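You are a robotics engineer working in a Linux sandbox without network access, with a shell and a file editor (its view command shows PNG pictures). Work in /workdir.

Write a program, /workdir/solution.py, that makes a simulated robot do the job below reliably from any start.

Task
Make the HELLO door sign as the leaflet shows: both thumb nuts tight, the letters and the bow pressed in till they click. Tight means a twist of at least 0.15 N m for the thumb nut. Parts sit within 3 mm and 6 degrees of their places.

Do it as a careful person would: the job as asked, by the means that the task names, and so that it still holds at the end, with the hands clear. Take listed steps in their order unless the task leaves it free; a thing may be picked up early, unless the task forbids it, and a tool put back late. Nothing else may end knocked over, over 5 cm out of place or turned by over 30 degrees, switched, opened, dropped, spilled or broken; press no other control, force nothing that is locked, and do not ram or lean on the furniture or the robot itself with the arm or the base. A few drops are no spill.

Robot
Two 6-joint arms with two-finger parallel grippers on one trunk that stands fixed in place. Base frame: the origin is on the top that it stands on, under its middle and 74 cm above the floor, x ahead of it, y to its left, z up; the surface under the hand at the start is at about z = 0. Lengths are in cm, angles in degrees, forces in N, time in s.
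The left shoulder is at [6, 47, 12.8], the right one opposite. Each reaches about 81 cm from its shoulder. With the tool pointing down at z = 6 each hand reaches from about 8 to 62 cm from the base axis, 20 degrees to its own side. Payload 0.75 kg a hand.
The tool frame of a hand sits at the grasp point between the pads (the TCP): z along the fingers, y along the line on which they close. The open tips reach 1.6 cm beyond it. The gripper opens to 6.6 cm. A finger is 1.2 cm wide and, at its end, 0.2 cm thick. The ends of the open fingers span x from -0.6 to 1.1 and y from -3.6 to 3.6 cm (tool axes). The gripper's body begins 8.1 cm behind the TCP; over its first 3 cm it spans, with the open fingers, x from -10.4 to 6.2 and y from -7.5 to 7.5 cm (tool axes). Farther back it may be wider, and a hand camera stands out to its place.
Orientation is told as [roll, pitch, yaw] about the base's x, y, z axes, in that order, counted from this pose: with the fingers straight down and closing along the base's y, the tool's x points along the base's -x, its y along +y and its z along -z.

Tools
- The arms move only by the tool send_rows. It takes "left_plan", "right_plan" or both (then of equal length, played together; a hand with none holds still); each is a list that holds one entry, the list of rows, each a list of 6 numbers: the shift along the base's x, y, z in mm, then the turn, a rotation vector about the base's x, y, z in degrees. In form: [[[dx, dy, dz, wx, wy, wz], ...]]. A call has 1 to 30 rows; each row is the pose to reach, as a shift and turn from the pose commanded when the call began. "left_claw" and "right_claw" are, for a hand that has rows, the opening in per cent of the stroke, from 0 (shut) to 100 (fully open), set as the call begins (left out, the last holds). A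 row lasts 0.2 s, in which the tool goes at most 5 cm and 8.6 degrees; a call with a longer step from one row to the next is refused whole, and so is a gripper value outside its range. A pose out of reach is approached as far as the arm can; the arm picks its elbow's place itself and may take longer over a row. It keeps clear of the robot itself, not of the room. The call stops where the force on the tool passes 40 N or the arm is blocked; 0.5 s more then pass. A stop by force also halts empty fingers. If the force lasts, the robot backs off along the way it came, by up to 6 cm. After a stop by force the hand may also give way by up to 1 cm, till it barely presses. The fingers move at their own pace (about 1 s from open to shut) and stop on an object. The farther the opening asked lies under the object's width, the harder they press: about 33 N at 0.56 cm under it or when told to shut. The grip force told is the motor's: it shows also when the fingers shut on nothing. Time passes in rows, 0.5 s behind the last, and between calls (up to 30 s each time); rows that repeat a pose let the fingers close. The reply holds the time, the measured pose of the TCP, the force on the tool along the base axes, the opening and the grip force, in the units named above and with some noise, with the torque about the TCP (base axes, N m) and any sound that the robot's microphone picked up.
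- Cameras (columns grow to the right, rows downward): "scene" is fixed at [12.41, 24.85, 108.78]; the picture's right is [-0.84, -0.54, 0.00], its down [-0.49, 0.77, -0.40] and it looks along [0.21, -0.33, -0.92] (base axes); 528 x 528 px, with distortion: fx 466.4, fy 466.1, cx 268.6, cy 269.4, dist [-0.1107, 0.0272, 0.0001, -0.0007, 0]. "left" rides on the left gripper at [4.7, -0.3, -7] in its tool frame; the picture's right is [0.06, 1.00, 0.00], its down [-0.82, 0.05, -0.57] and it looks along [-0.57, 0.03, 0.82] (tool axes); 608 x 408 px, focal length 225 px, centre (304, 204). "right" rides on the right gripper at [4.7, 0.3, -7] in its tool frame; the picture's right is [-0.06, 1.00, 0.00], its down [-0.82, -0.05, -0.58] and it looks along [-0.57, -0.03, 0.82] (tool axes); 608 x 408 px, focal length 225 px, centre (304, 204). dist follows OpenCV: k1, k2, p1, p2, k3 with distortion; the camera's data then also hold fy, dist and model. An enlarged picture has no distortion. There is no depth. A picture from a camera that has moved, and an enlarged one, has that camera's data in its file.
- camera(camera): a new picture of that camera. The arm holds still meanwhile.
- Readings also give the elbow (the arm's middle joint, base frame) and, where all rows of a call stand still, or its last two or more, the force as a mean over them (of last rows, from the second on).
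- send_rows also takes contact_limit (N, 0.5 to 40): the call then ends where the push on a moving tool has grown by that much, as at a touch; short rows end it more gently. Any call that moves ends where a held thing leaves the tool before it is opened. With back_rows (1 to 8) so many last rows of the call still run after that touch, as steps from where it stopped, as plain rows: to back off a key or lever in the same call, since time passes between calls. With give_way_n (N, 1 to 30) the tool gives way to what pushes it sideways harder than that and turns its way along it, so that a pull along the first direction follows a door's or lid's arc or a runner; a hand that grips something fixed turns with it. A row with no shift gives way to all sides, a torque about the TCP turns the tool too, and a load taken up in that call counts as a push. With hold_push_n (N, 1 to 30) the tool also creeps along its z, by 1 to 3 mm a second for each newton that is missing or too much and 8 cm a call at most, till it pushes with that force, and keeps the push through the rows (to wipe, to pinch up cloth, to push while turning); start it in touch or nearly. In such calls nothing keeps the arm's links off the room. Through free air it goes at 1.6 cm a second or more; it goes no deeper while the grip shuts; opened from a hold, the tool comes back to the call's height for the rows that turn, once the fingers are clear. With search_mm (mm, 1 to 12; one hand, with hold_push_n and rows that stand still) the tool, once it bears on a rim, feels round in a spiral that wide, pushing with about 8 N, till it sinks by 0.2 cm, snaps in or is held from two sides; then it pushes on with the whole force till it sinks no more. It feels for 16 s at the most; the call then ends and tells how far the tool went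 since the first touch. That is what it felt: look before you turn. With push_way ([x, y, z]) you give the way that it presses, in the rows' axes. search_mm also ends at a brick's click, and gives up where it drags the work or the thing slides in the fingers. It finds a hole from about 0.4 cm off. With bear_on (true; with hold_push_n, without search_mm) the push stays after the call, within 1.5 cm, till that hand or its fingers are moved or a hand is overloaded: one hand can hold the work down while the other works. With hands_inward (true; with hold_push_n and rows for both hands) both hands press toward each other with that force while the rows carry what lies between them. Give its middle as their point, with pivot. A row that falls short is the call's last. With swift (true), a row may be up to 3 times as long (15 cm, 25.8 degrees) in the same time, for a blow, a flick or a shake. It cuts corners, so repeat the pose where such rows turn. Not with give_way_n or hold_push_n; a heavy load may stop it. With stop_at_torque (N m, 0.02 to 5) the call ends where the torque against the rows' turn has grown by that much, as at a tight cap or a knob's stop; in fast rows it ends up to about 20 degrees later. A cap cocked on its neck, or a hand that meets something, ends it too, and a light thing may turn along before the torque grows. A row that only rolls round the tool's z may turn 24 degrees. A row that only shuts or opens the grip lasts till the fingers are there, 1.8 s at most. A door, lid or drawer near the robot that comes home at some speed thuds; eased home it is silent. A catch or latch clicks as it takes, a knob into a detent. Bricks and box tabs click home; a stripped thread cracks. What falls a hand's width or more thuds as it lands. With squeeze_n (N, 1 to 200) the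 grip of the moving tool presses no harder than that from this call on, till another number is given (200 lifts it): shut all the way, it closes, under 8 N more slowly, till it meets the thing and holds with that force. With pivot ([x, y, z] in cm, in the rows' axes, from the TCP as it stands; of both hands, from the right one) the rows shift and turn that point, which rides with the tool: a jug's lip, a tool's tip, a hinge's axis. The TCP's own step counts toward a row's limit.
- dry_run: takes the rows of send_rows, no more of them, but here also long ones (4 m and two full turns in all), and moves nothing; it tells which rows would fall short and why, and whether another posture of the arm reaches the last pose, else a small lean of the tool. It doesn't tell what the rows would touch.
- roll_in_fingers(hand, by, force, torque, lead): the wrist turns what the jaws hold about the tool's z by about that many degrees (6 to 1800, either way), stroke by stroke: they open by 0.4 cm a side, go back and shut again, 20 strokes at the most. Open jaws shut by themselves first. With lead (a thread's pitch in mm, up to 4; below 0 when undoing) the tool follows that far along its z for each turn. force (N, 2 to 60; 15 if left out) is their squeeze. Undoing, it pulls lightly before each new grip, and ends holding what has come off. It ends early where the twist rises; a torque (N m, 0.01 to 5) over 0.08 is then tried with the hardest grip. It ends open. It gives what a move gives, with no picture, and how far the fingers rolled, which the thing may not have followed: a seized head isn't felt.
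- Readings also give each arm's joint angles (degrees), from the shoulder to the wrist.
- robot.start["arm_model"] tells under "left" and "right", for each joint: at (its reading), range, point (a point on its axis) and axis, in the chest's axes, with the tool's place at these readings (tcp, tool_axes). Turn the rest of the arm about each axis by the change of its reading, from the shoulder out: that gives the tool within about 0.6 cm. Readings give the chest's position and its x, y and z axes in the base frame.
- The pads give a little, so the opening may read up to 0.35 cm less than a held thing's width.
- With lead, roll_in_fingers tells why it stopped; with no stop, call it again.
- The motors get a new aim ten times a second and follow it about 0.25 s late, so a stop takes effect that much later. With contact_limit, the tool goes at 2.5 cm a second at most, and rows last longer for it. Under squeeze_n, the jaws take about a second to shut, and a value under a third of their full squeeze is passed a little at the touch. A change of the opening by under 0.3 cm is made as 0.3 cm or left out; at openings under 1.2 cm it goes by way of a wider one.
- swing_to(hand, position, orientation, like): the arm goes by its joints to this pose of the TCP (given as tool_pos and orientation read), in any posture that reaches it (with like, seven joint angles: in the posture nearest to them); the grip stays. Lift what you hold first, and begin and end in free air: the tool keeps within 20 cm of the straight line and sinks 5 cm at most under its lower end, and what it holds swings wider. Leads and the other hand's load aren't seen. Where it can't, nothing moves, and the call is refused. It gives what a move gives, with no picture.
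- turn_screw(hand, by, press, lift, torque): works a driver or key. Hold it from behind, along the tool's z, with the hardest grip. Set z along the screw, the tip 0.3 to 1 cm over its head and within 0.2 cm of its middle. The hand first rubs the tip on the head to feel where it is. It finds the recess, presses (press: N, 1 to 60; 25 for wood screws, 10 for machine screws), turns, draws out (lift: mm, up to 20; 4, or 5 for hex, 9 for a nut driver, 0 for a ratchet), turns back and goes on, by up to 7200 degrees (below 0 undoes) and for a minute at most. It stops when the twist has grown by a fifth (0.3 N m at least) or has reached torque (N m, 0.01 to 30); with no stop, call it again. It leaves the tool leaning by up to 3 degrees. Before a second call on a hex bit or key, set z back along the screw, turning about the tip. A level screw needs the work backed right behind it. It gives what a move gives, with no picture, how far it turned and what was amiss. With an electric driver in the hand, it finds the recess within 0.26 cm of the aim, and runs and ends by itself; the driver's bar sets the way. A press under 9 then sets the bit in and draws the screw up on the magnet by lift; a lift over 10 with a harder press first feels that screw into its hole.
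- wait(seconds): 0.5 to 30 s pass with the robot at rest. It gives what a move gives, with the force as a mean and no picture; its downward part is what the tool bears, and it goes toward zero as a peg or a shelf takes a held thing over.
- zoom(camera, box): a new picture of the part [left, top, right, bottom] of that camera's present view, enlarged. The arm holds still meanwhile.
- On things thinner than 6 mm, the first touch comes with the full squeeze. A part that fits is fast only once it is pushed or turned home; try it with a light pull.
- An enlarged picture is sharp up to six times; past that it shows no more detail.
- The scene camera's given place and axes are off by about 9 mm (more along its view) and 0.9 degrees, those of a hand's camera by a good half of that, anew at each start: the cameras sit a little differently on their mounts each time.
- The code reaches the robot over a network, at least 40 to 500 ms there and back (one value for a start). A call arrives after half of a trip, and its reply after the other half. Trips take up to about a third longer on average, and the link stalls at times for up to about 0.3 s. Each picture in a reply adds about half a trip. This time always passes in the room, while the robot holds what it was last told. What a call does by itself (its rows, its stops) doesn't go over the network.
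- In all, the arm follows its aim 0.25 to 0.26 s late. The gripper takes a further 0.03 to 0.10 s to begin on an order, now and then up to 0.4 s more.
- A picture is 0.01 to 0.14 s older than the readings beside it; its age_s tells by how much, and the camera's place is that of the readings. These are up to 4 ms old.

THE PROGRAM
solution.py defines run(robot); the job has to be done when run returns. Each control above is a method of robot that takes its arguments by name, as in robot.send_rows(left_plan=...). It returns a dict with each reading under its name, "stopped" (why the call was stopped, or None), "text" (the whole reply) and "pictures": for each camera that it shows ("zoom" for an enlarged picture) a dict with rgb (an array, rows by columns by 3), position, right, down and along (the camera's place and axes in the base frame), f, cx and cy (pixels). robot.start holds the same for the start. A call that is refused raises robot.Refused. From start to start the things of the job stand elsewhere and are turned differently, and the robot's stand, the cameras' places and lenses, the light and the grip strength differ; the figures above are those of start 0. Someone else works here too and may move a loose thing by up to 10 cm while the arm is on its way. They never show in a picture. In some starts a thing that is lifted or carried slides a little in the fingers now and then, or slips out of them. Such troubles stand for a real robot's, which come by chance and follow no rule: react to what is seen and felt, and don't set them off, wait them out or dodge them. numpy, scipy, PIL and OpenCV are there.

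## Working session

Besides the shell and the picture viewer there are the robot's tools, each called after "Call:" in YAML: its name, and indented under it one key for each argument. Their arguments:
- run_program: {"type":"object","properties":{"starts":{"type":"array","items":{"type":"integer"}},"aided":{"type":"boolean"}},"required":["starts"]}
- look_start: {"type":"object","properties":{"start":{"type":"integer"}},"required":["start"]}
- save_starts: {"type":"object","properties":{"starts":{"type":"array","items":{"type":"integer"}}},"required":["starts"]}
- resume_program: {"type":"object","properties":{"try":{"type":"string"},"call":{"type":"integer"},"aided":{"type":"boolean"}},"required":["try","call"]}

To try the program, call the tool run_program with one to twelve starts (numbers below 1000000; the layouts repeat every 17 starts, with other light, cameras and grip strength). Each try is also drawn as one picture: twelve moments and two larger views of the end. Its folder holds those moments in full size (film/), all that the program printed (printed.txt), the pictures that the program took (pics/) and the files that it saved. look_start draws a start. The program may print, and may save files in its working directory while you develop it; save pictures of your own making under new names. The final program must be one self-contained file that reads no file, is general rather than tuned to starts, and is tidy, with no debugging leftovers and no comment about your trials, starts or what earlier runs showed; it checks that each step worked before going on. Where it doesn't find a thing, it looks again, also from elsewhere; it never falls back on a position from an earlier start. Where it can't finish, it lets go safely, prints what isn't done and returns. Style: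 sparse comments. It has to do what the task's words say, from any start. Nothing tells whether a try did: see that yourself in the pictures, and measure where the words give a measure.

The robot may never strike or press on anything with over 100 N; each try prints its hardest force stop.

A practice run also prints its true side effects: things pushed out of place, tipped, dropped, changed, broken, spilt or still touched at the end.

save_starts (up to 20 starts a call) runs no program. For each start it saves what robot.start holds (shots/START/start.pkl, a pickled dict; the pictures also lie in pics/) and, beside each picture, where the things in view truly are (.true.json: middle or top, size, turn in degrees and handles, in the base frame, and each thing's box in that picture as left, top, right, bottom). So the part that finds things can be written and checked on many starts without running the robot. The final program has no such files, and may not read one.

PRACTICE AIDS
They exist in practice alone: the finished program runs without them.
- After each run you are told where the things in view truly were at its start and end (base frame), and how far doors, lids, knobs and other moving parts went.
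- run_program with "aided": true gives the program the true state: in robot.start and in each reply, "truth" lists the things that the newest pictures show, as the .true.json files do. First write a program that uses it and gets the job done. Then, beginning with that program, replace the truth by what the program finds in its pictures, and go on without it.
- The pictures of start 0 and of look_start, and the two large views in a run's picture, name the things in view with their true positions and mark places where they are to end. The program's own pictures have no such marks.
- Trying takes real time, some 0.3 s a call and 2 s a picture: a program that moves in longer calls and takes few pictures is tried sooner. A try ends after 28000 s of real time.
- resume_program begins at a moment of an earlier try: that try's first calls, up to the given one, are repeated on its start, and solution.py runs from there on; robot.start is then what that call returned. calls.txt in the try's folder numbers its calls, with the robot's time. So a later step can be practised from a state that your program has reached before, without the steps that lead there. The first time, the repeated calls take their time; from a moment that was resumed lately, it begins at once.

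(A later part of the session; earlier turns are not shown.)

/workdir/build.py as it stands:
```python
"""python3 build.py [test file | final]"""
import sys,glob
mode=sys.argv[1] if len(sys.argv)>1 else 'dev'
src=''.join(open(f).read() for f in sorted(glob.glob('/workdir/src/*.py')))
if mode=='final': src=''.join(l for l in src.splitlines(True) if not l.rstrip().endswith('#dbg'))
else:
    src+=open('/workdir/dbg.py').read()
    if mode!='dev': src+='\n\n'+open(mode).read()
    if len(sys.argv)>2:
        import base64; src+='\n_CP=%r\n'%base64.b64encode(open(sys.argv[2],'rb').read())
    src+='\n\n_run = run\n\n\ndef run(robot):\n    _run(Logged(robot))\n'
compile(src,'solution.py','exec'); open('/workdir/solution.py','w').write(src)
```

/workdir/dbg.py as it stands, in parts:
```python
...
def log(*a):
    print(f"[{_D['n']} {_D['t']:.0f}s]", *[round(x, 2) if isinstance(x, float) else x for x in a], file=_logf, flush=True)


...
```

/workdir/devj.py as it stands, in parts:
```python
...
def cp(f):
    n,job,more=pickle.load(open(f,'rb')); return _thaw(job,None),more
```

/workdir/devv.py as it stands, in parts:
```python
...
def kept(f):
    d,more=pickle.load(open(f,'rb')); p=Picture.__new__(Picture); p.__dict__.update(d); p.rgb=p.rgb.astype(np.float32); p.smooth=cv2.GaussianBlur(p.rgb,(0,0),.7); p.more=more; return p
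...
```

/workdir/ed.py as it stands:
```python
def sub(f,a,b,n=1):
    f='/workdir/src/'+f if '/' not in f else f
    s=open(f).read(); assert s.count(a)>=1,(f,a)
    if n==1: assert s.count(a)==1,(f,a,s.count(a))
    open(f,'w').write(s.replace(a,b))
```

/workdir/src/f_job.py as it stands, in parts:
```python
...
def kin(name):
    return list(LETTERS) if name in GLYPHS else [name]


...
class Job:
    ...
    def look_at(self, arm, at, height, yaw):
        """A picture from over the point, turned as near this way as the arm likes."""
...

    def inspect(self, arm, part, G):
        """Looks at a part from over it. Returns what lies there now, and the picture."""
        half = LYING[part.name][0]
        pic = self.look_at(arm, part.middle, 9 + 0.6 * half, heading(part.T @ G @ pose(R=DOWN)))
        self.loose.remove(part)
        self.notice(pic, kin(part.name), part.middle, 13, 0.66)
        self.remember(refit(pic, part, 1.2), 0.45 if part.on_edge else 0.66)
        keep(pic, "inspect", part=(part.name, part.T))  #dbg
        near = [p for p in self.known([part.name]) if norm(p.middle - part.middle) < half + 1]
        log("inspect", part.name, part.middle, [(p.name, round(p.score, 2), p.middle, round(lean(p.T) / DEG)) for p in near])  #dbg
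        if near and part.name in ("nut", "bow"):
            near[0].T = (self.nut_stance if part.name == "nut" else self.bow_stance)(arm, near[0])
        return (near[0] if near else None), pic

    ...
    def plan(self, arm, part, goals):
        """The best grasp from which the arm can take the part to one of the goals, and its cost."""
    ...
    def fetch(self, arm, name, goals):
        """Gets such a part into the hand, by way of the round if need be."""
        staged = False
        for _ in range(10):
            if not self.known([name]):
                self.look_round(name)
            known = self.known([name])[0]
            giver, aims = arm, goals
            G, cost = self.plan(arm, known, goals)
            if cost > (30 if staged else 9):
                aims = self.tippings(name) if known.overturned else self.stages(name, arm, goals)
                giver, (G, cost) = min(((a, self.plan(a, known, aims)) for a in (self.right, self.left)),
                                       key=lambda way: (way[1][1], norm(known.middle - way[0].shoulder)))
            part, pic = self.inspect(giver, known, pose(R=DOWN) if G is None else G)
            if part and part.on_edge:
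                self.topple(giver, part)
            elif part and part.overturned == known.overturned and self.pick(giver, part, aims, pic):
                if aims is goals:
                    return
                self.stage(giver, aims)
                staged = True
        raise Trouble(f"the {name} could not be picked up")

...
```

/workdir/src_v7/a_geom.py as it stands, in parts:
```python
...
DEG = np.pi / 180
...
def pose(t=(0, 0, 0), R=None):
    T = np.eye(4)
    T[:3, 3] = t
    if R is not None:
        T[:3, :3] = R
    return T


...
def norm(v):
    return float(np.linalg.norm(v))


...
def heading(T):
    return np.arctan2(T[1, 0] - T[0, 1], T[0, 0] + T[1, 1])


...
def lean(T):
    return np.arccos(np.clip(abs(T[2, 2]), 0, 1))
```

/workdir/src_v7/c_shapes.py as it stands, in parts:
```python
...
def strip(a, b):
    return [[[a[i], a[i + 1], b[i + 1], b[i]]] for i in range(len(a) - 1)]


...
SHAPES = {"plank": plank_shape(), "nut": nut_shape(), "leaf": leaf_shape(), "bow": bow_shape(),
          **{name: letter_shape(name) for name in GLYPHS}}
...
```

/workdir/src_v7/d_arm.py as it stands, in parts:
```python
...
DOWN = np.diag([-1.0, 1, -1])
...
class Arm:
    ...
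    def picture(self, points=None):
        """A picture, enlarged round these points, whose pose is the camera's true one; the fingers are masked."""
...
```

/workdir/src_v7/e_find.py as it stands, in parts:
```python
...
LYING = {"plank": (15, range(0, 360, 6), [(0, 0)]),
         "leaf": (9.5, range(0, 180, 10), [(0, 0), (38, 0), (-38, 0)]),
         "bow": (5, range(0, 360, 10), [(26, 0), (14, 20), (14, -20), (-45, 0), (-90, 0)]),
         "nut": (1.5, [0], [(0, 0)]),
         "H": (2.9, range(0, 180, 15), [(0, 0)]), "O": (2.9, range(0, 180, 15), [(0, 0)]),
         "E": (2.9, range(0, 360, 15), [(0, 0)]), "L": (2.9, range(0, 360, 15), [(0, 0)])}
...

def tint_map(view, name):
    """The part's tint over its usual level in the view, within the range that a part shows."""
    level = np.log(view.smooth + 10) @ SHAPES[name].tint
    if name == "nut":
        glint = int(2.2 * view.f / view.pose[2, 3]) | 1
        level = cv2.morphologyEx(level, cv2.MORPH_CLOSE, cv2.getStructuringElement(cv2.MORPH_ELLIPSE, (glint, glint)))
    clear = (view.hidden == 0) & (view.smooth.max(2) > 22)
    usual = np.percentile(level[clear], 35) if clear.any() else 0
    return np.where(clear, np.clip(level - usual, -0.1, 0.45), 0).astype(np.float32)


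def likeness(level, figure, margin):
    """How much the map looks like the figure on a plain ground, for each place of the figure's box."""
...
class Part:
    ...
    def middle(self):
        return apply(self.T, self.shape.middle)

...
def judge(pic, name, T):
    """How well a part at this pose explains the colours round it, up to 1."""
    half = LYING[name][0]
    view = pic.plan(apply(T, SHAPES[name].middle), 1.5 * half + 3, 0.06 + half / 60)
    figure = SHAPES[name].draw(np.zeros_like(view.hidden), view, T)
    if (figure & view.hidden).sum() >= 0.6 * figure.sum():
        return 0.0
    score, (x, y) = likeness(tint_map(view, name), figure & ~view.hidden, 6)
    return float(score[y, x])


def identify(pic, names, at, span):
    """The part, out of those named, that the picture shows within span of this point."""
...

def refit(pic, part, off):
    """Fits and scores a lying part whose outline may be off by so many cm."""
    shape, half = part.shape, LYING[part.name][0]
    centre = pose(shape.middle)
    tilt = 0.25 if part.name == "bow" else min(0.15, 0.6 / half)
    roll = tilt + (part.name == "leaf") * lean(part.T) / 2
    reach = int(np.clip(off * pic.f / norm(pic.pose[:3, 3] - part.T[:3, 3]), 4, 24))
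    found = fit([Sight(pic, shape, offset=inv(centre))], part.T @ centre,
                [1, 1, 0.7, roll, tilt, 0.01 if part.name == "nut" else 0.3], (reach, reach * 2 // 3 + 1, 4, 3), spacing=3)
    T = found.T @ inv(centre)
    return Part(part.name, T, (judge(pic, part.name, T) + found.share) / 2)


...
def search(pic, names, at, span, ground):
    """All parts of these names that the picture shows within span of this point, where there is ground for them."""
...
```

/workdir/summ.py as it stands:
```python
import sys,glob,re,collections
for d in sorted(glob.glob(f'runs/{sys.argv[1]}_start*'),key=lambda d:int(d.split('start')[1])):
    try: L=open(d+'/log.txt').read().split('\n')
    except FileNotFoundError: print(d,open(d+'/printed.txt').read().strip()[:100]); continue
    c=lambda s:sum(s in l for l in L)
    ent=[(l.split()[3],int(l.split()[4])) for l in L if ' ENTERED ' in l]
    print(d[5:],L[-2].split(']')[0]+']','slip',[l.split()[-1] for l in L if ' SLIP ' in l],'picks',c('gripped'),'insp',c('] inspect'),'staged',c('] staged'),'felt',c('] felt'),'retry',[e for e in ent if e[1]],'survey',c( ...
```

Call:
run_program:
  starts: [74,75,76,77,78,79,80,81,82,83,84,87]

```text
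start 74: the program ran to its end; ended at 1200 s after 603 calls; force stops 0; side effects: none; picture: runs/045_start74/film.png
truly, at the start (base frame, cm): sign plank middle [56.5, 28.2, 1.3], turned -94.0 degrees; leaf spray middle [41.9, 17.4, 1.7], turned 91.0 degrees; thumb nut middle [25.6, -46.7, 2.0], turned -98.0 degrees; thumb nut middle [47.6, -52.4, 2.0], turned -175.0 degrees; h-shaped letter middle [18.2, -31.3, 1.3], turned -125.0 degrees; e-shaped letter middle [56.3, -28.6, 1.6], turned 30.0 degrees; l-shaped letter middle [47.0, -31.1, 1.8], turned 55.0 degrees; l-shaped letter middle [40.1, -51.2, 1.8], turned 71.0 degrees; o-shaped letter middle [50.1, -41.4, 1.8], turned 58.0 degrees; yellow bow middle [20.5, 13.6, 1.6], turned 52.0 degrees
truly, at the end (base frame, cm): sign plank middle [35.7, -9.0, 2.7], turned -89.0 degrees; leaf spray middle [46.0, -8.9, 2.9], turned -89.0 degrees; thumb nut middle [35.9, -22.2, 4.4], turned 161.0 degrees; thumb nut middle [35.3, 4.0, 4.4], turned 130.0 degrees; h-shaped letter middle [35.5, -0.6, 3.7], turned 92.0 degrees; e-shaped letter middle [35.6, -4.8, 3.7], turned -89.0 degrees; l-shaped letter middle [35.8, -13.2, 3.7], turned -89.0 degrees; l-shaped letter middle [35.7, -9.0, 3.7], turned -89.0 degrees; o-shaped letter middle [35.9, -17.4, 3.7], turned -89.0 degrees; yellow bow middle [44.9, -8.9, 4.2], turned -89.0 degrees
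The sign is made.

start 75: the program ran to its end; ended at 156 s after 63 calls; force stops 0; side effects: none; picture: runs/045_start75/film.png
truly, at the start (base frame, cm): sign plank middle [50.5, 28.2, 1.5], turned -91.0 degrees; leaf spray middle [36.5, 18.0, 1.7], turned 77.0 degrees; thumb nut middle [40.7, -40.1, 2.0], turned 176.0 degrees; thumb nut middle [19.2, -33.4, 1.1], turned -118.0 degrees; h-shaped letter middle [30.2, -46.2, 1.8], turned 97.0 degrees; e-shaped letter middle [37.5, -32.5, 1.8], turned -98.0 degrees; l-shaped letter middle [30.8, -30.3, 1.8], turned -48.0 degrees; l-shaped letter middle [54.1, -46.6, 1.8], turned 121.0 degrees; o-shaped letter middle [35.6, -39.3, 1.8], turned 85.0 degrees; yellow bow middle [19.9, 17.0, 1.6], turned 59.0 degrees
truly, at the end (base frame, cm): sign plank middle [50.5, 28.2, 1.5], turned -91.0 degrees; leaf spray middle [36.5, 18.0, 1.7], turned 77.0 degrees; thumb nut middle [40.7, -40.1, 2.0], turned 176.0 degrees; thumb nut middle [19.2, -33.4, 1.1], turned -118.0 degrees; h-shaped letter middle [30.2, -46.2, 1.8], turned 97.0 degrees; e-shaped letter middle [37.5, -32.5, 1.8], turned -98.0 degrees; l-shaped letter middle [30.8, -30.3, 1.8], turned -48.0 degrees; l-shaped letter middle [54.1, -46.6, 1.8], turned 121.0 degrees; o-shaped letter middle [35.6, -39.3, 1.8], turned 85.0 degrees; yellow bow middle [19.9, 17.0, 1.6], turned 59.0 degrees
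Stopped: the plank could not be picked up. Not fitted: plank, nut, nut, H, E, L, L, O, leaf, bow

start 76: the program ran to its end; ended at 1132 s after 578 calls; force stops 0; side effects: none; picture: runs/045_start76/film.png
truly, at the start (base frame, cm): sign plank middle [55.2, 29.2, 1.5], turned 75.0 degrees; leaf spray middle [38.6, 21.1, 1.7], turned -86.0 degrees; thumb nut middle [41.3, -53.4, 2.0], turned 92.0 degrees; thumb nut middle [31.6, -41.6, 2.0], turned 149.0 degrees; h-shaped letter middle [53.4, -48.1, 1.8], turned -12.0 degrees; e-shaped letter middle [34.8, -49.9, 1.8], turned -64.0 degrees; l-shaped letter middle [21.0, -29.2, 1.8], turned -166.0 degrees; l-shaped letter middle [49.9, -38.5, 1.8], turned -179.0 degrees; o-shaped letter middle [23.4, -41.6, 1.8], turned 150.0 degrees; yellow bow middle [19.4, 17.3, 2.5], turned -12.0 degrees
truly, at the end (base frame, cm): sign plank middle [35.6, -9.3, 2.7], turned -86.0 degrees; leaf spray middle [45.9, -8.6, 2.9], turned 94.0 degrees; thumb nut middle [34.7, 3.9, 4.4], turned 107.0 degrees; thumb nut middle [36.3, -22.3, 4.4], turned 61.0 degrees; h-shaped letter middle [35.1, -0.9, 3.7], turned -87.0 degrees; e-shaped letter middle [35.3, -5.1, 3.7], turned -87.0 degrees; l-shaped letter middle [35.8, -13.4, 3.7], turned -86.0 degrees; l-shaped letter middle [35.6, -9.3, 3.7], turned -86.0 degrees; o-shaped letter middle [36.1, -17.6, 3.7], turned -87.0 degrees; yellow bow middle [44.8, -8.6, 4.2], turned -87.0 degrees
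The sign is made.

start 77: the program ran to its end; ended at 1146 s after 618 calls; force stops 0; side effects: none; picture: runs/045_start77/film.png
truly, at the start (base frame, cm): sign plank middle [51.2, 26.6, 1.5], turned 75.0 degrees; leaf spray middle [39.5, 21.0, 1.7], turned -86.0 degrees; thumb nut middle [43.4, -34.4, 2.0], turned 19.0 degrees; thumb nut middle [36.2, -30.3, 2.0], turned -33.0 degrees; h-shaped letter middle [40.9, -40.0, 1.8], turned 18.0 degrees; e-shaped letter middle [20.4, -35.1, 1.8], turned -149.0 degrees; l-shaped letter middle [29.9, -31.9, 1.8], turned 31.0 degrees; l-shaped letter middle [41.9, -27.9, 1.8], turned -98.0 degrees; o-shaped letter middle [37.6, -47.8, 1.8], turned 165.0 degrees; yellow bow middle [23.2, 21.8, 2.2], turned 78.0 degrees; door round middle [38.4, -9.0, 2.5], turned -90.0 degrees; sign board middle [38.0, -9.0, 1.4], turned -90.0 degrees; door sign leaflet middle [68.2, -15.9, 13.3], turned -91.0 degrees
truly, at the end (base frame, cm): sign plank middle [35.8, -9.6, 2.7], turned -87.0 degrees; leaf spray middle [46.3, -9.1, 2.9], turned 93.0 degrees; thumb nut middle [36.4, -22.7, 4.4], turned -79.0 degrees; thumb nut middle [35.2, 3.5, 4.4], turned -72.0 degrees; h-shaped letter middle [35.4, -1.2, 3.7], turned -86.0 degrees; e-shaped letter middle [35.6, -5.4, 3.7], turned -87.0 degrees; l-shaped letter middle [35.8, -9.6, 3.7], turned -87.0 degrees; l-shaped letter middle [36.0, -13.8, 3.7], turned -87.0 degrees; o-shaped letter middle [36.2, -18.0, 3.7], turned 92.0 degrees; yellow bow middle [45.1, -9.1, 4.2], turned -87.0 degrees
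The sign is made.

start 78: the program ran to its end; ended at 1098 s after 529 calls; force stops 0; side effects: none; picture: runs/045_start78/film.png
truly, at the start (base frame, cm): sign plank middle [50.5, 20.5, 1.5], turned -90.0 degrees; leaf spray middle [39.5, 21.0, 1.7], turned -86.0 degrees; thumb nut middle [43.9, -29.4, 2.0], turned -34.0 degrees; thumb nut middle [36.3, -47.9, 2.0], turned -142.0 degrees; h-shaped letter middle [22.4, -29.1, 1.8], turned -23.0 degrees; e-shaped letter middle [42.1, -51.2, 1.8], turned -19.0 degrees; l-shaped letter middle [19.2, -37.3, 1.4], turned 105.0 degrees; l-shaped letter middle [26.3, -45.8, 1.8], turned 122.0 degrees; o-shaped letter middle [57.2, -34.1, 1.4], turned -72.0 degrees; yellow bow middle [26.0, 13.3, 2.6], turned 104.0 degrees
truly, at the end (base frame, cm): sign plank middle [35.9, -9.1, 2.7], turned -89.0 degrees; leaf spray middle [46.4, -8.9, 2.9], turned 91.0 degrees; thumb nut middle [36.0, -22.2, 4.4], turned -132.0 degrees; thumb nut middle [35.8, 4.0, 4.4], turned -110.0 degrees; h-shaped letter middle [35.8, -0.7, 3.7], turned -89.0 degrees; e-shaped letter middle [35.8, -4.9, 3.7], turned -89.0 degrees; l-shaped letter middle [35.9, -13.3, 3.7], turned -90.0 degrees; l-shaped letter middle [35.9, -9.1, 3.7], turned -90.0 degrees; o-shaped letter middle [36.0, -17.5, 3.7], turned 90.0 degrees; yellow bow middle [45.2, -9.0, 4.2], turned -90.0 degrees
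The sign is made.

start 79: the program ran to its end; ended at 1266 s after 612 calls; force stops 0; side effects: none; picture: runs/045_start79/film.png
truly, at the start (base frame, cm): sign plank middle [50.5, 20.5, 1.5], turned -90.0 degrees; leaf spray middle [39.5, 21.0, 1.7], turned -86.0 degrees; thumb nut middle [36.0, -51.5, 2.0], turned -86.0 degrees; thumb nut middle [40.1, -56.3, 1.1], turned 117.0 degrees; h-shaped letter middle [26.2, -42.8, 1.8], turned 35.0 degrees; e-shaped letter middle [47.0, -57.2, 1.3], turned -174.0 degrees; l-shaped letter middle [54.6, -32.1, 1.8], turned 164.0 degrees; o-shaped letter middle [54.0, -45.3, 1.8], turned 5.0 degrees; yellow bow middle [18.0, 17.7, 1.7], turned 3.0 degrees; door round middle [38.4, -9.0, 2.5], turned -90.0 degrees; sign board middle [38.0, -9.0, 1.4], turned -90.0 degrees
truly, at the end (base frame, cm): sign plank middle [35.5, -8.8, 2.7], turned -88.0 degrees; leaf spray middle [46.0, -8.5, 2.9], turned -88.0 degrees; thumb nut middle [35.9, -21.9, 4.4], turned -166.0 degrees; thumb nut middle [35.0, 4.3, 4.4], turned 133.0 degrees; h-shaped letter middle [35.2, -0.4, 3.7], turned -88.0 degrees; e-shaped letter middle [35.3, -4.6, 3.7], turned -88.0 degrees; l-shaped letter middle [35.5, -8.8, 3.7], turned -88.0 degrees; l-shaped letter middle [35.6, -13.0, 3.7], turned -89.0 degrees; o-shaped letter middle [35.8, -17.2, 3.7], turned -88.0 degrees; yellow bow middle [44.7, -8.5, 4.2], turned -88.0 degrees
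The sign is made.

start 80: the program ran to its end; ended at 1031 s after 552 calls; force stops 0; side effects: none; picture: runs/045_start80/film.png
truly, at the start (base frame, cm): sign plank middle [50.5, 20.5, 1.5], turned -90.0 degrees; leaf spray middle [39.5, 21.0, 1.7], turned -86.0 degrees; thumb nut middle [36.5, -34.6, 2.0], turned 90.0 degrees; thumb nut middle [19.2, -27.8, 1.1], turned 22.0 degrees; h-shaped letter middle [36.0, -47.3, 1.8], turned -129.0 degrees; e-shaped letter middle [44.3, -56.6, 1.4], turned 6.0 degrees; l-shaped letter middle [25.3, -29.6, 1.8], turned 0.0 degrees; l-shaped letter middle [51.5, -30.6, 1.8], turned 76.0 degrees; o-shaped letter middle [52.5, -40.7, 1.8], turned 50.0 degrees; yellow bow middle [23.1, 19.1, 3.1], turned 139.0 degrees; door round middle [38.4, -9.0, 2.5], turned -90.0 degrees; sign board middle [38.0, -9.0, 1.4], turned -90.0 degrees
truly, at the end (base frame, cm): sign plank middle [35.7, -9.3, 2.7], turned -88.0 degrees; leaf spray middle [46.2, -8.8, 2.9], turned -87.0 degrees; thumb nut middle [36.2, -22.4, 4.4], turned -8.0 degrees; thumb nut middle [35.1, 3.8, 4.4], turned 42.0 degrees; h-shaped letter middle [35.3, -0.9, 3.7], turned -88.0 degrees; e-shaped letter middle [35.5, -5.1, 3.7], turned -88.0 degrees; l-shaped letter middle [35.7, -9.3, 3.7], turned -87.0 degrees; l-shaped letter middle [35.9, -13.4, 3.7], turned -87.0 degrees; o-shaped letter middle [36.1, -17.6, 3.7], turned -88.0 degrees; yellow bow middle [44.9, -8.9, 4.2], turned -88.0 degrees
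The sign is made.

start 81: the program ran to its end; ended at 1164 s after 594 calls; force stops 0; side effects: none; picture: runs/045_start81/film.png
truly, at the start (base frame, cm): sign plank middle [47.8, 29.4, 1.5], turned -90.0 degrees; leaf spray middle [35.3, 19.4, 1.7], turned 121.0 degrees; thumb nut middle [22.9, -38.7, 2.0], turned -165.0 degrees; thumb nut middle [31.4, -50.4, 2.0], turned -10.0 degrees; h-shaped letter middle [54.2, -50.4, 1.8], turned 66.0 degrees; e-shaped letter middle [33.3, -31.5, 1.8], turned 29.0 degrees; l-shaped letter middle [25.0, -47.9, 1.8], turned 154.0 degrees; l-shaped letter middle [44.8, -50.4, 1.8], turned -83.0 degrees; o-shaped letter middle [41.7, -42.0, 1.8], turned -164.0 degrees; yellow bow middle [20.9, 19.6, 1.6], turned 106.0 degrees; door round middle [38.4, -9.0, 2.5], turned -90.0 degrees; sign board middle [38.0, -9.0, 1.4], turned -90.0 degrees; door sign leaflet middle [68.6, -5.6, 13.3], turned -88.0 degrees
truly, at the end (base frame, cm): sign plank middle [35.7, -9.5, 2.7], turned -89.0 degrees; leaf spray middle [46.2, -9.3, 2.9], turned 91.0 degrees; thumb nut middle [35.9, -22.5, 4.4], turned 102.0 degrees; thumb nut middle [35.6, 3.7, 4.4], turned -49.0 degrees; h-shaped letter middle [35.6, -1.1, 3.7], turned 91.0 degrees; e-shaped letter middle [35.7, -5.3, 3.7], turned -89.0 degrees; l-shaped letter middle [35.7, -9.5, 3.7], turned -88.0 degrees; l-shaped letter middle [35.8, -13.7, 3.7], turned -89.0 degrees; o-shaped letter middle [35.9, -17.9, 3.7], turned 91.0 degrees; yellow bow middle [45.0, -9.3, 4.2], turned -90.0 degrees
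The sign is made.

start 82: the program ran to its end; ended at 1094 s after 584 calls; force stops 0; side effects: none; picture: runs/045_start82/film.png
truly, at the start (base frame, cm): sign plank middle [50.5, 20.5, 1.5], turned -90.0 degrees; leaf spray middle [40.3, 22.9, 1.7], turned -72.0 degrees; thumb nut middle [31.3, -29.6, 2.0], turned -68.0 degrees; thumb nut middle [40.3, -31.2, 2.0], turned 164.0 degrees; h-shaped letter middle [29.6, -42.3, 1.8], turned -91.0 degrees; e-shaped letter middle [25.7, -49.2, 1.8], turned 163.0 degrees; l-shaped letter middle [37.4, -40.9, 1.8], turned 180.0 degrees; l-shaped letter middle [37.0, -56.2, 1.5], turned 149.0 degrees; o-shaped letter middle [51.3, -32.0, 1.8], turned 96.0 degrees; yellow bow middle [19.8, 21.9, 1.8], turned -117.0 degrees; door round middle [38.4, -9.0, 2.5], turned -90.0 degrees; sign board middle [38.0, -9.0, 1.4], turned -90.0 degrees; door sign leaflet middle [68.3, -7.0, 13.3], turned -93.0 degrees
truly, at the end (base frame, cm): sign plank middle [35.5, -9.3, 2.7], turned -89.0 degrees; leaf spray middle [46.0, -9.2, 2.9], turned 91.0 degrees; thumb nut middle [35.6, -22.4, 4.4], turned -162.0 degrees; thumb nut middle [35.4, 3.8, 4.4], turned -170.0 degrees; h-shaped letter middle [35.4, -0.9, 3.7], turned -90.0 degrees; e-shaped letter middle [35.5, -5.1, 3.7], turned -89.0 degrees; l-shaped letter middle [35.5, -9.3, 3.7], turned -90.0 degrees; l-shaped letter middle [35.6, -13.5, 3.7], turned -89.0 degrees; o-shaped letter middle [35.6, -17.7, 3.7], turned -89.0 degrees; yellow bow middle [44.8, -9.2, 4.2], turned -89.0 degrees
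The sign is made.

start 83: the program ran to its end; ended at 1206 s after 578 calls; force stops 0; side effects: none; picture: runs/045_start83/film.png
truly, at the start (base frame, cm): sign plank middle [56.2, 27.5, 1.5], turned -179.0 degrees; leaf spray middle [34.5, 17.6, 1.7], turned -88.0 degrees; thumb nut middle [38.7, -47.0, 2.0], turned -81.0 degrees; thumb nut middle [20.8, -30.8, 2.0], turned 154.0 degrees; h-shaped letter middle [53.3, -47.4, 1.8], turned 132.0 degrees; e-shaped letter middle [43.1, -55.6, 1.6], turned 123.0 degrees; l-shaped letter middle [49.1, -38.4, 1.8], turned 103.0 degrees; l-shaped letter middle [38.9, -37.8, 1.8], turned 36.0 degrees; o-shaped letter middle [21.4, -43.4, 1.8], turned -122.0 degrees; yellow bow middle [20.8, 12.2, 2.5], turned -179.0 degrees
truly, at the end (base frame, cm): sign plank middle [35.2, -9.1, 2.7], turned -89.0 degrees; leaf spray middle [45.8, -8.9, 2.9], turned 90.0 degrees; thumb nut middle [35.5, -22.2, 4.4], turned 157.0 degrees; thumb nut middle [35.1, 4.0, 4.4], turned 100.0 degrees; h-shaped letter middle [35.1, -0.7, 3.7], turned 91.0 degrees; e-shaped letter middle [35.2, -4.9, 3.7], turned -89.0 degrees; l-shaped letter middle [35.2, -9.1, 3.7], turned -88.0 degrees; l-shaped letter middle [35.3, -13.3, 3.7], turned -89.0 degrees; o-shaped letter middle [35.4, -17.5, 3.7], turned 90.0 degrees; yellow bow middle [44.6, -8.9, 4.2], turned -89.0 degrees
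The sign is made.

start 84: the program ran to its end; ended at 1422 s after 598 calls; force stops 0; side effects: none; picture: runs/045_start84/film.png
truly, at the start (base frame, cm): sign plank middle [50.5, 20.5, 1.5], turned -90.0 degrees; leaf spray middle [39.5, 21.0, 1.7], turned -86.0 degrees; thumb nut middle [49.3, -54.3, 2.0], turned -165.0 degrees; thumb nut middle [39.2, -53.8, 2.0], turned 130.0 degrees; h-shaped letter middle [31.5, -48.4, 1.8], turned 59.0 degrees; e-shaped letter middle [35.7, -31.5, 1.8], turned 126.0 degrees; l-shaped letter middle [18.2, -37.9, 0.9], turned -173.0 degrees; l-shaped letter middle [49.6, -31.9, 1.8], turned 74.0 degrees; o-shaped letter middle [55.3, -49.8, 1.8], turned -150.0 degrees; yellow bow middle [23.0, 17.3, 2.7], turned 11.0 degrees; door round middle [38.4, -9.0, 2.5], turned -90.0 degrees; sign board middle [38.0, -9.0, 1.4], turned -90.0 degrees
truly, at the end (base frame, cm): sign plank middle [35.7, -9.4, 2.7], turned -91.0 degrees; leaf spray middle [46.2, -9.6, 2.9], turned 89.0 degrees; thumb nut middle [35.4, -22.5, 4.4], turned 98.0 degrees; thumb nut middle [35.9, 3.7, 4.4], turned 121.0 degrees; h-shaped letter middle [35.8, -1.0, 3.7], turned 89.0 degrees; e-shaped letter middle [35.7, -5.2, 3.7], turned -91.0 degrees; l-shaped letter middle [35.6, -13.6, 3.7], turned -91.0 degrees; l-shaped letter middle [35.7, -9.4, 3.7], turned -91.0 degrees; o-shaped letter middle [35.5, -17.8, 3.7], turned 89.0 degrees; yellow bow middle [44.9, -9.6, 4.2], turned -91.0 degrees
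The sign is made.

start 87: the program ran to its end; ended at 1141 s after 613 calls; force stops 0; side effects: none; picture: runs/045_start87/film.png
truly, at the start (base frame, cm): sign plank middle [50.5, 20.5, 1.5], turned -90.0 degrees; leaf spray middle [39.5, 21.0, 1.7], turned -86.0 degrees; thumb nut middle [36.0, -34.4, 2.0], turned -151.0 degrees; thumb nut middle [32.8, -42.9, 2.0], turned 10.0 degrees; h-shaped letter middle [28.2, -49.3, 1.8], turned -95.0 degrees; e-shaped letter middle [37.3, -27.8, 1.8], turned 96.0 degrees; l-shaped letter middle [50.7, -51.9, 1.8], turned -113.0 degrees; l-shaped letter middle [18.1, -42.1, 0.9], turned -168.0 degrees; o-shaped letter middle [42.0, -41.6, 1.8], turned 52.0 degrees; yellow bow middle [24.7, 22.6, 2.2], turned 178.0 degrees
truly, at the end (base frame, cm): sign plank middle [35.6, -9.3, 2.7], turned -89.0 degrees; leaf spray middle [46.1, -9.2, 2.9], turned 90.0 degrees; thumb nut middle [35.6, -22.4, 4.4], turned 112.0 degrees; thumb nut middle [35.5, 3.8, 4.4], turned -19.0 degrees; h-shaped letter middle [35.5, -0.9, 3.7], turned -89.0 degrees; e-shaped letter middle [35.6, -5.1, 3.7], turned -90.0 degrees; l-shaped letter middle [35.6, -13.5, 3.7], turned -90.0 degrees; l-shaped letter middle [35.6, -9.3, 3.7], turned -89.0 degrees; o-shaped letter middle [35.7, -17.7, 3.7], turned -90.0 degrees; yellow bow middle [44.9, -9.2, 4.2], turned -90.0 degrees
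The sign is made.
```

```bash
cd /workdir && python3 summ.py 045 | cut -c1-230; grep -h CAUGHT runs/045_*/log.txt | cut -c1-150
```

```text
045_start74 [601 1193s] slip [] picks 15 insp 15 staged 5 felt 4 retry [] survey 1 reach 0 fstop 0 thud 0 | The sign is made.
045_start75 ] slip [] picks 0 insp 10 staged 0 felt 0 retry [] survey 1 reach 0 fstop 0 thud 0 | Stopped: the plank could not be picked up. Not fitted: plank, nut, nut, H, E, L,
045_start76 [576 1125s] slip [] picks 14 insp 14 staged 4 felt 1 retry [] survey 1 reach 0 fstop 0 thud 0 | The sign is made.
045_start77 [616 1140s] slip ['nut'] picks 15 insp 15 staged 4 felt 5 retry [] survey 1 reach 0 fstop 0 thud 0 | The sign is made.
045_start78 [528 1093s] slip [] picks 14 insp 14 staged 4 felt 5 retry [] survey 1 reach 0 fstop 0 thud 0 | The sign is made.
045_start79 [611 1262s] slip [] picks 14 insp 16 staged 4 felt 5 retry [] survey 1 reach 0 fstop 0 thud 0 | The sign is made.
045_start80 [551 1026s] slip [] picks 13 insp 15 staged 3 felt 2 retry [] survey 1 reach 0 fstop 0 thud 0 | The sign is made.
045_start81 [593 1159s] slip [] picks 14 insp 14 staged 4 felt 1 retry [] survey 1 reach 0 fstop 0 thud 0 | The sign is made.
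045_start82 [582 1088s] slip [] picks 14 insp 16 staged 4 felt 1 retry [] survey 1 reach 0 fstop 0 thud 0 | The sign is made.
045_start83 [577 1201s] slip ['plank'] picks 14 insp 14 staged 3 felt 5 retry [] survey 1 reach 0 fstop 0 thud 0 | The sign is made.
045_start84 [596 1414s] slip ['plank'] picks 15 insp 17 staged 4 felt 2 retry [] survey 1 reach 0 fstop 0 thud 0 | The sign is made.
045_start87 [612 1137s] slip [] picks 14 insp 16 staged 4 felt 3 retry [] survey 1 reach 0 fstop 0 thud 0 | The sign is made.
[217 432s] CAUGHT? 0.97 0.98 [ 0.13 -0.05  0.11  0.24 -0.96 -0.33] [ 3.  -3.3 -0.7]
```

```bash
cd /workdir && cut -c1-220 runs/045_start75/log.txt | head -50; ls runs/045_start75 | head -40 | tr '\n' ' '
```

```text
[2 0s] survey 0.99 [37.13 -9.02  2.85] -90.45
[7 8s] right mount 0.99 [ 0.23 -0.16 -0.07  0.    0.    0.  ]
[8 8s] right round 0.94 244 [-0.97  0.83  0.05  4.07  0.84 -0.96] [0.15 0.21 0.14]
[10 12s] right round 0.95 280 [-0.05 -0.23 -0.15 -0.24 -0.02 -0.08] [0.13 0.32 0.11]
[12 18s] right round 0.96 327 [ 0.06  0.05  0.01  0.02 -0.4  -0.05] [0.2  0.15 0.07]
[12 18s] right offsets [-0.72 -0.33  0.13  2.58  3.33 -2.16] [ 1.07 -0.2   0.01]
[17 28s] left mount 1.0 [ 0.49 -0.21 -0.92 -0.01  0.01 -0.  ]
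[18 28s] left round 0.88 242 [ 0.12 -0.21  0.22 -1.15 -1.5   1.18] [0.25 0.21 0.16]
[20 32s] left round 0.94 207 [-0.14 -0.08  0.06 -0.35 -0.06 -0.07] [0.48 0.28 0.13]
[22 38s] left round 0.81 188 [ 0.09  0.05  0.02 -0.09 -0.22  0.04] [0.41 0.2  0.12]
[22 38s] left offsets [ 1.13  0.05  0.02 -1.94  0.64 -0.2 ] [ 0.61 -0.07 -0.  ]
[22 38s] checkpoint step0
[24 43s] known [('plank', 0.9, array([50.8, 27.9,  1.2])), ('leaf', 0.89, array([36.1, 17.7,  3. ])), ('bow', 0.91, array([19.9, 16.7,  3.5]))]
[26 50s] inspect plank [50.78 27.93  1.24] []
[28 54s] known [('leaf', 0.89, array([36.1, 17.7,  3. ])), ('bow', 0.91, array([19.9, 16.7,  3.5])), ('plank', 0.91, array([50.8, 27.9,  1.2]))]
[30 62s] inspect plank [50.78 27.93  1.23] []
[32 66s] known [('leaf', 0.89, array([36.1, 17.7,  3. ])), ('bow', 0.91, array([19.9, 16.7,  3.5])), ('plank', 0.91, array([50.8, 27.9,  1.2]))]
[34 73s] inspect plank [50.78 27.93  1.23] []
[36 78s] known [('leaf', 0.89, array([36.1, 17.7,  3. ])), ('bow', 0.91, array([19.9, 16.7,  3.5])), ('plank', 0.91, array([50.8, 27.9,  1.2]))]
[38 84s] inspect plank [50.78 27.93  1.24] []
[40 89s] known [('leaf', 0.89, array([36.1, 17.7,  3. ])), ('bow', 0.91, array([19.9, 16.7,  3.5])), ('plank', 0.91, array([50.8, 27.9,  1.2]))]
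[42 96s] inspect plank [50.78 27.93  1.22] []
[44 100s] known [('leaf', 0.89, array([36.1, 17.7,  3. ])), ('bow', 0.91, array([19.9, 16.7,  3.5])), ('plank', 0.91, array([50.8, 27.9,  1.2]))]
[46 107s] inspect plank [50.78 27.93  1.23] []
[48 111s] known [('leaf', 0.89, array([36.1, 17.7,  3. ])), ('bow', 0.91, array([19.9, 16.7,  3.5])), ('plank', 0.91, array([50.8, 27.9,  1.2]))]
[50 118s] inspect plank [50.79 27.93  1.21] []
[52 122s] known [('leaf', 0.89, array([36.1, 17.7,  3. ])), ('bow', 0.91, array([19.9, 16.7,  3.5])), ('plank', 0.91, array([50.8, 27.9,  1.2]))]
[54 129s] inspect plank [50.78 27.93  1.24] []
[56 133s] known [('leaf', 0.89, array([36.1, 17.7,  3. ])), ('bow', 0.91, array([19.9, 16.7,  3.5])), ('plank', 0.91, array([50.8, 27.9,  1.2]))]
[58 140s] inspect plank [50.78 27.93  1.23] []
[60 145s] known [('leaf', 0.89, array([36.1, 17.7,  3. ])), ('bow', 0.91, array([19.9, 16.7,  3.5])), ('plank', 0.91, array([50.8, 27.9,  1.2]))]
[62 151s] inspect plank [50.78 27.93  1.23] []
[62 151s] Traceback (most recent call last):
  File "solution.py", line 1970, in run
    job.build()
    ~~~~~~~~~^^
  File "solution.py", line 1953, in build
    self.install(name, seat, finish)
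    ~~~~~~~~~~~~^^^^^^^^^^^^^^^^^^^^
  File "solution.py", line 1903, in install
    self.fetch(arm, name, goals)
    ~~~~~~~~~~^^^^^^^^^^^^^^^^^^
  File "solution.py", line 1624, in fetch
    raise Trouble(f"the {name} could not be picked up")
<run_path>.Trouble: the plank could not be picked up

calls.txt cp_step0.pkl film film.png k0026_007_inspect.pkl k0030_008_inspect.pkl k0034_009_inspect.pkl k0038_010_inspect.pkl k0042_011_inspect.pkl k0046_012_inspect.pkl k0050_013_inspect.pkl k0054_014_inspect.pkl k0058_015_inspect.pkl k0062_016_inspect.pkl log.pkl log.txt o0008_001.jpg o0010_002.jpg o0012_003.jpg o0018_004.jpg o0020_005.jpg o0022_006.jpg pics printed.txt solution.py trace.pkl 
```

View /workdir/runs/045_start75/film.png

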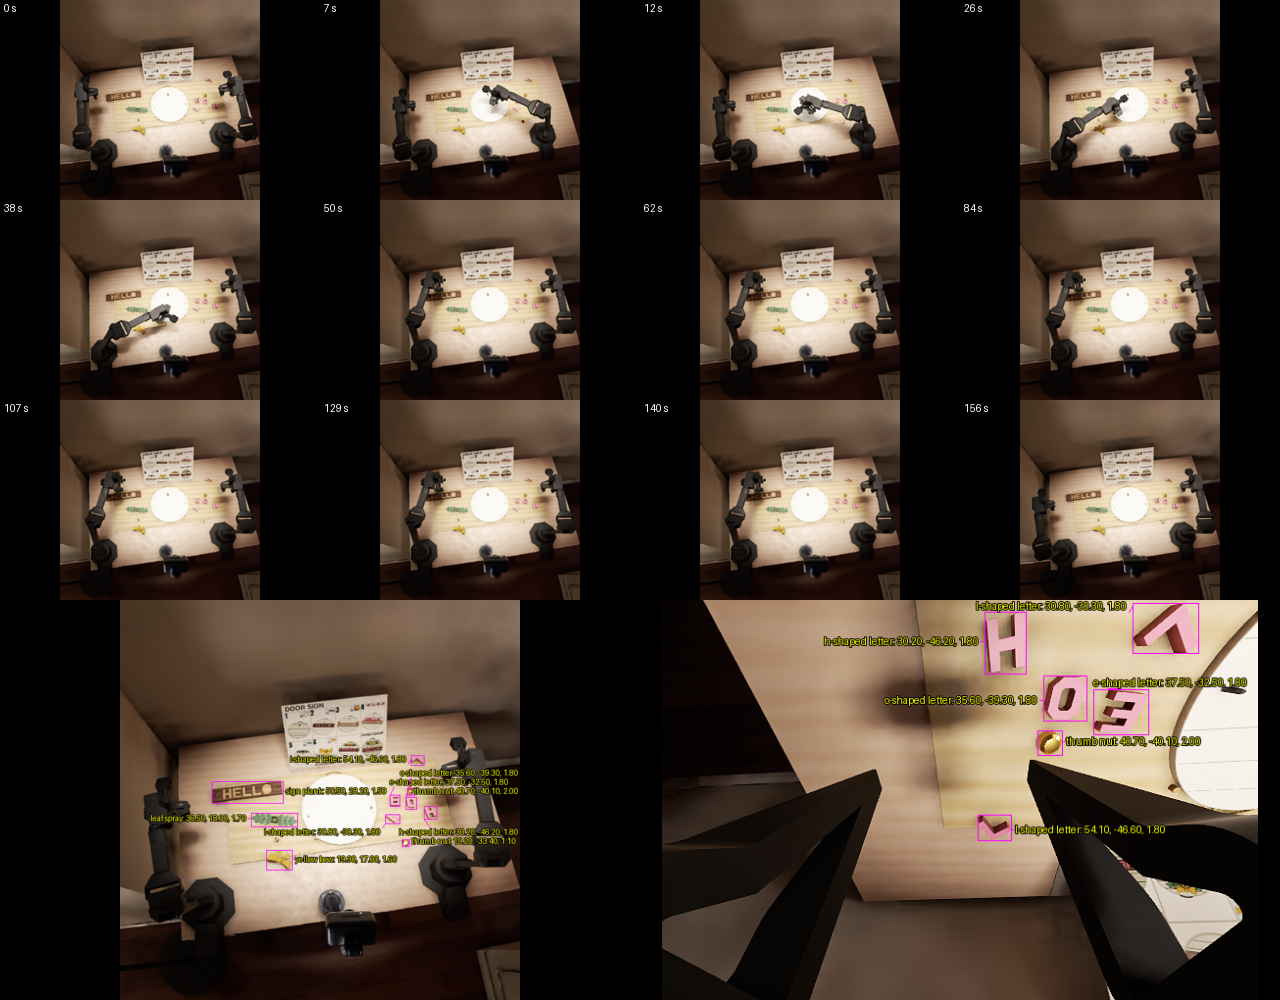

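```bash
cd /workdir && cat devj.py | head -40; cat > g_p75.py <<'EOF'
from devj import *
import pickle
j,m=cp('runs/045_start75/cp_step0.pkl')
f='runs/045_start75/k0026_007_inspect.pkl'
p=kept(f); p=p[0] if isinstance(p,tuple) else p
d=pickle.load(open(f,'rb')); T=(d[1] if isinstance(d,tuple) else d)['part'][1] if True else None
part=Part('plank',T)
r=refit(p,part,1.2); print('refit',r.score,judge(p,'plank',r.T),r.middle,heading(r.T)/DEG,lean(r.T)/DEG)
for q in search(p,['plank'],part.middle,13,j.ground): print(q.score,q.middle)
q=identify(p,['plank'],np.r_[part.middle[:2],1.7],9); print('ident',q.score,judge(p,'plank',q.T),q.middle,heading(q.T)/DEG)
view=p.plan(part.middle,1.5*15+3,0.06+15/60)
lv=tint_map(view,'plank')
a=cv2.resize(p.rgb.astype(np.uint8),(912,612))[...,::-1]
b=cv2.resize(np.clip((lv+0.1)*450,0,255).astype(np.uint8),(612,612))
cv2.imwrite('m.png',np.hstack([a,np.dstack([b]*3)]))
print(SHAPES['plank'].tint)
EOF
python3 g_p75.py
```

```text
from devv import *
def log(*a): pass
def show(*a): pass
def keep(*a,**k): pass
def trace(*a): pass
def checkpoint(*a,**k): pass
def G6(A,B): return gap(A,B)/([1]*3+[DEG]*3)
for _f in sorted(glob.glob('/workdir/src/[f-z]*.py')): exec(compile(open(_f).read(),_f,'exec'))
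_s=open('/workdir/dbg.py').read(); exec(_s[_s.index('def _thaw'):_s.index('def checkpoint')])
def cp(f):
    n,job,more=pickle.load(open(f,'rb')); return _thaw(job,None),more
refit 0.6479359207338011 0.3660984933376312 [50.554 27.867  1.372] -91.12989176451191 0.16344982401340108
ident 0.40020396223980936 0.4074619710445404 [49.469 27.784  1.457] -84.12358187943394
[ 0.8 -1.3  0.3]
```

View /workdir/m.png

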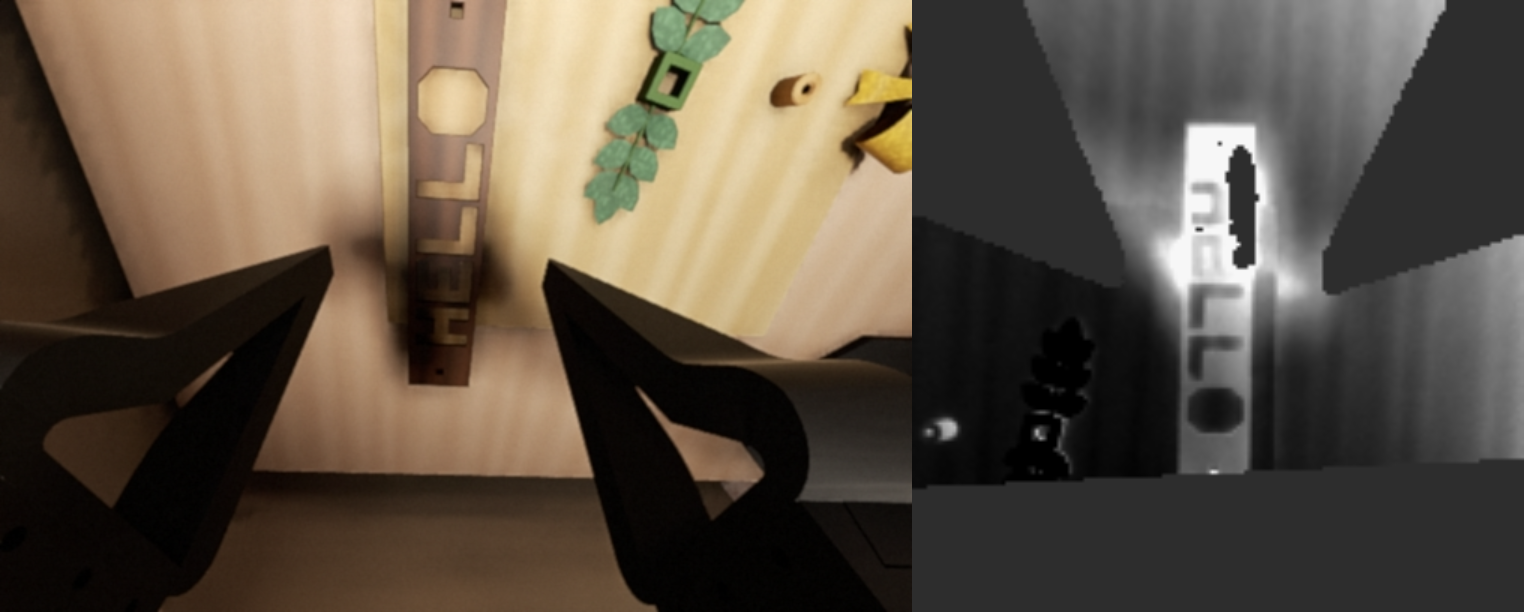

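```bash
cd /workdir && python3 - <<'EOF'
from ed import sub
f='src/e_find.py'
sub(f,'''    clear = (view.hidden == 0) & (view.smooth.max(2) > 22)
''','''    clear = legible(view)
''')
sub(f,'''def tint_map(view, name):''','''def legible(view):
    """Where the view is neither hidden nor too dark to tell colours."""
    return (view.hidden == 0) & (view.smooth.max(2) > 22)


def tint_map(view, name):''')
sub(f,'''    if (figure & view.hidden).sum() >= 0.6 * figure.sum():
        return 0.0
    score, (x, y) = likeness(tint_map(view, name), figure & ~view.hidden, 6)
''','''    seen = figure * legible(view)
    if seen.sum() <= 0.4 * figure.sum():
        return 0.0
    score, (x, y) = likeness(tint_map(view, name), seen, 6)
''')
sub(f,'''def refit(pic, part, off):
    """Fits and scores a lying part whose outline may be off by so many cm."""''','''def refit(pic, part, off, known=False):
    """Fits and scores a lying part that may be off by so many cm. For a known one, a clear outline will do, as in a shadow."""''')
sub(f,'''(judge(pic, part.name, T) + found.share) / 2)''','''max((judge(pic, part.name, T) + found.share) / 2, known * (found.share - 0.17)))''')
f='src/f_job.py'
sub(f,'''    def inspect(self, arm, part, G):
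        """Looks at a part from over it. Returns what lies there now, and the picture."""
        half = LYING[part.name][0]
        pic = self.look_at(arm, part.middle, 9 + 0.6 * half, heading(part.T @ G @ pose(R=DOWN)))
''','''    def inspect(self, arm, part, G, misses):
        """Looks at a part from over it, and after each miss from another side. Returns what lies there now, and the picture."""
        half = LYING[part.name][0]
        pic = self.look_at(arm, part.middle, 9 + 0.6 * half + 3 * (misses % 3), heading(part.T @ G @ pose(R=DOWN)) + misses * 80 * DEG)
''')
sub(f,"refit(pic, part, 1.2), 0.45","refit(pic, part, 1.2, True), 0.45")
sub(f,'''        staged = False
        for _ in range(10):''','''        staged, misses = False, 0
        for _ in range(12):''')
sub(f,'''pose(R=DOWN) if G is None else G)
            if part and part.on_edge:''','''pose(R=DOWN) if G is None else G, misses)
            misses = 0 if part else misses + 1
            if part and part.on_edge:''')
EOF
grep -n "def draw" -A14 src/b_vision.py | head -24; sed -i 's/r=refit(p,part,1.2)/r=refit(p,part,1.2,True)/' g_p75.py; python3 g_p75.py
python3 - <<'EOF'
import glob,collections,numpy as np,re
sc=collections.defaultdict(list)
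for f in sorted(glob.glob('/workdir/runs/04[15]_start*/log.txt')+glob.glob('/workdir/runs/035_start*/log.txt')):
    for l in open(f):
        m=re.search(r'inspect (\w+) \[.*?\] \[(.*)\]$',l.strip())
        if m:
            s=re.search(r"', ([\d.]+),",m.group(2))
            sc[m.group(1)].append(float(s.group(1)) if s else 0)
for k,v in sc.items(): v=np.array(v); print(k,len(v),'miss',(v==0).sum(),np.percentile(v[v>0],[0,2,10,50]))
EOF
```

```text
89:    def draw(self, mask, pic, T):
90-        T = inv(pic.pose) @ T
91-        for face, front in zip(self.faces, self.facing(T)):
92-            if front:
93-                rings = [np.clip(pic.pixel(apply(T, r)), -8000, 8000) for r in face]
94-                cv2.fillPoly(mask, [(r * 8).astype(np.int32) for r in rings], 1, shift=3)
95-        return mask
96-
97-    @staticmethod
98-    def spread(pic, T, a, b, spacing):
99-        """Points along the segments: in the shape's frame, in the picture, and the normals there."""
100-        n = np.ceil(np.linalg.norm(b - a, axis=1) / 1.5).astype(int)
101-        i = np.repeat(np.arange(len(a)), n)
102-        d = (b - a)[i] / n[i, None]
103-        a = a[i] + d * (np.arange(len(i)) - np.repeat(np.cumsum(n) - n, n))[:, None]
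refit 0.7597733481299711 0.46653619408607483 [50.554 27.867  1.372] -91.12989176451191 0.16344982401340108
ident 0.40484609118420634 0.41674622893333435 [49.469 27.784  1.457] -84.12358187943394
[ 0.8 -1.3  0.3]
plank 83 miss 10 [0.66   0.6888 0.8    0.85  ]
nut 113 miss 1 [0.69   0.8622 0.89   0.93  ]
H 42 miss 4 [0.89   0.8974 0.91   0.94  ]
E 35 miss 0 [0.88   0.8868 0.89   0.93  ]
L 78 miss 4 [0.87   0.8946 0.923  0.95  ]
O 35 miss 0 [0.87   0.8904 0.924  0.95  ]
leaf 72 miss 0 [0.78 0.81 0.82 0.87]
bow 66 miss 0 [0.83  0.833 0.86  0.9  ]
```

```bash
cd /workdir && cat > g_insp.py <<'EOF'
from devj import *
import re
for f in sorted(glob.glob('runs/04[15]_start*/log.txt')+glob.glob('runs/035_start*/log.txt')):
    if 'start75' in f: continue
    for l in open(f):
        m=re.match(r'\[(\d+) .*inspect (\w+) \[.*?\] \[\]$',l.strip())
        if m:
            k=glob.glob(f[:-7]+'k%04d_*_inspect.pkl'%int(m.group(1)))[0]
            p=kept(k); p=p[0] if isinstance(p,tuple) else p
            d=pickle.load(open(k,'rb')); name,T=(d[1] if isinstance(d,tuple) else d)['part']
            part=Part(name,T)
            print(f[5:-8],name,round(refit(p,part,1.2).score,2),round(refit(p,part,1.2,True).score,2),[(q.name,round(q.score,2),round(norm(q.middle-part.middle),1)) for q in search(p,kin(name),part.middle,13,lambda q:0.9)][:4])
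EOF
python3 g_insp.py; python3 build.py dev
```

```text
035_start50 H 0.02 0.02 [('L', 0.95, 24.9), ('L', 0.95, 17.5), ('E', 0.95, 17.9), ('H', 0.94, 6.2)]
035_start57 H 0.06 0.06 [('E', 0.71, 7.9)]
035_start57 L 0.25 0.25 [('H', 0.87, 2.1)]
035_start60 H -0.0 -0.07 [('L', 0.96, 13.8), ('O', 0.95, 8.6), ('H', 0.95, 5.2)]
041_start65 L 0.01 0.01 [('L', 0.96, 6.1)]
041_start68 L 0.05 0.05 [('O', 0.96, 8.9), ('L', 0.96, 8.4)]
041_start70 nut 0.63 0.63 [('nut', 0.75, 4.7)]
045_start80 L -0.0 -0.05 [('L', 0.96, 5.9), ('L', 0.79, 10.3)]
045_start87 H -0.0 -0.06 [('H', 0.94, 7.1)]
```

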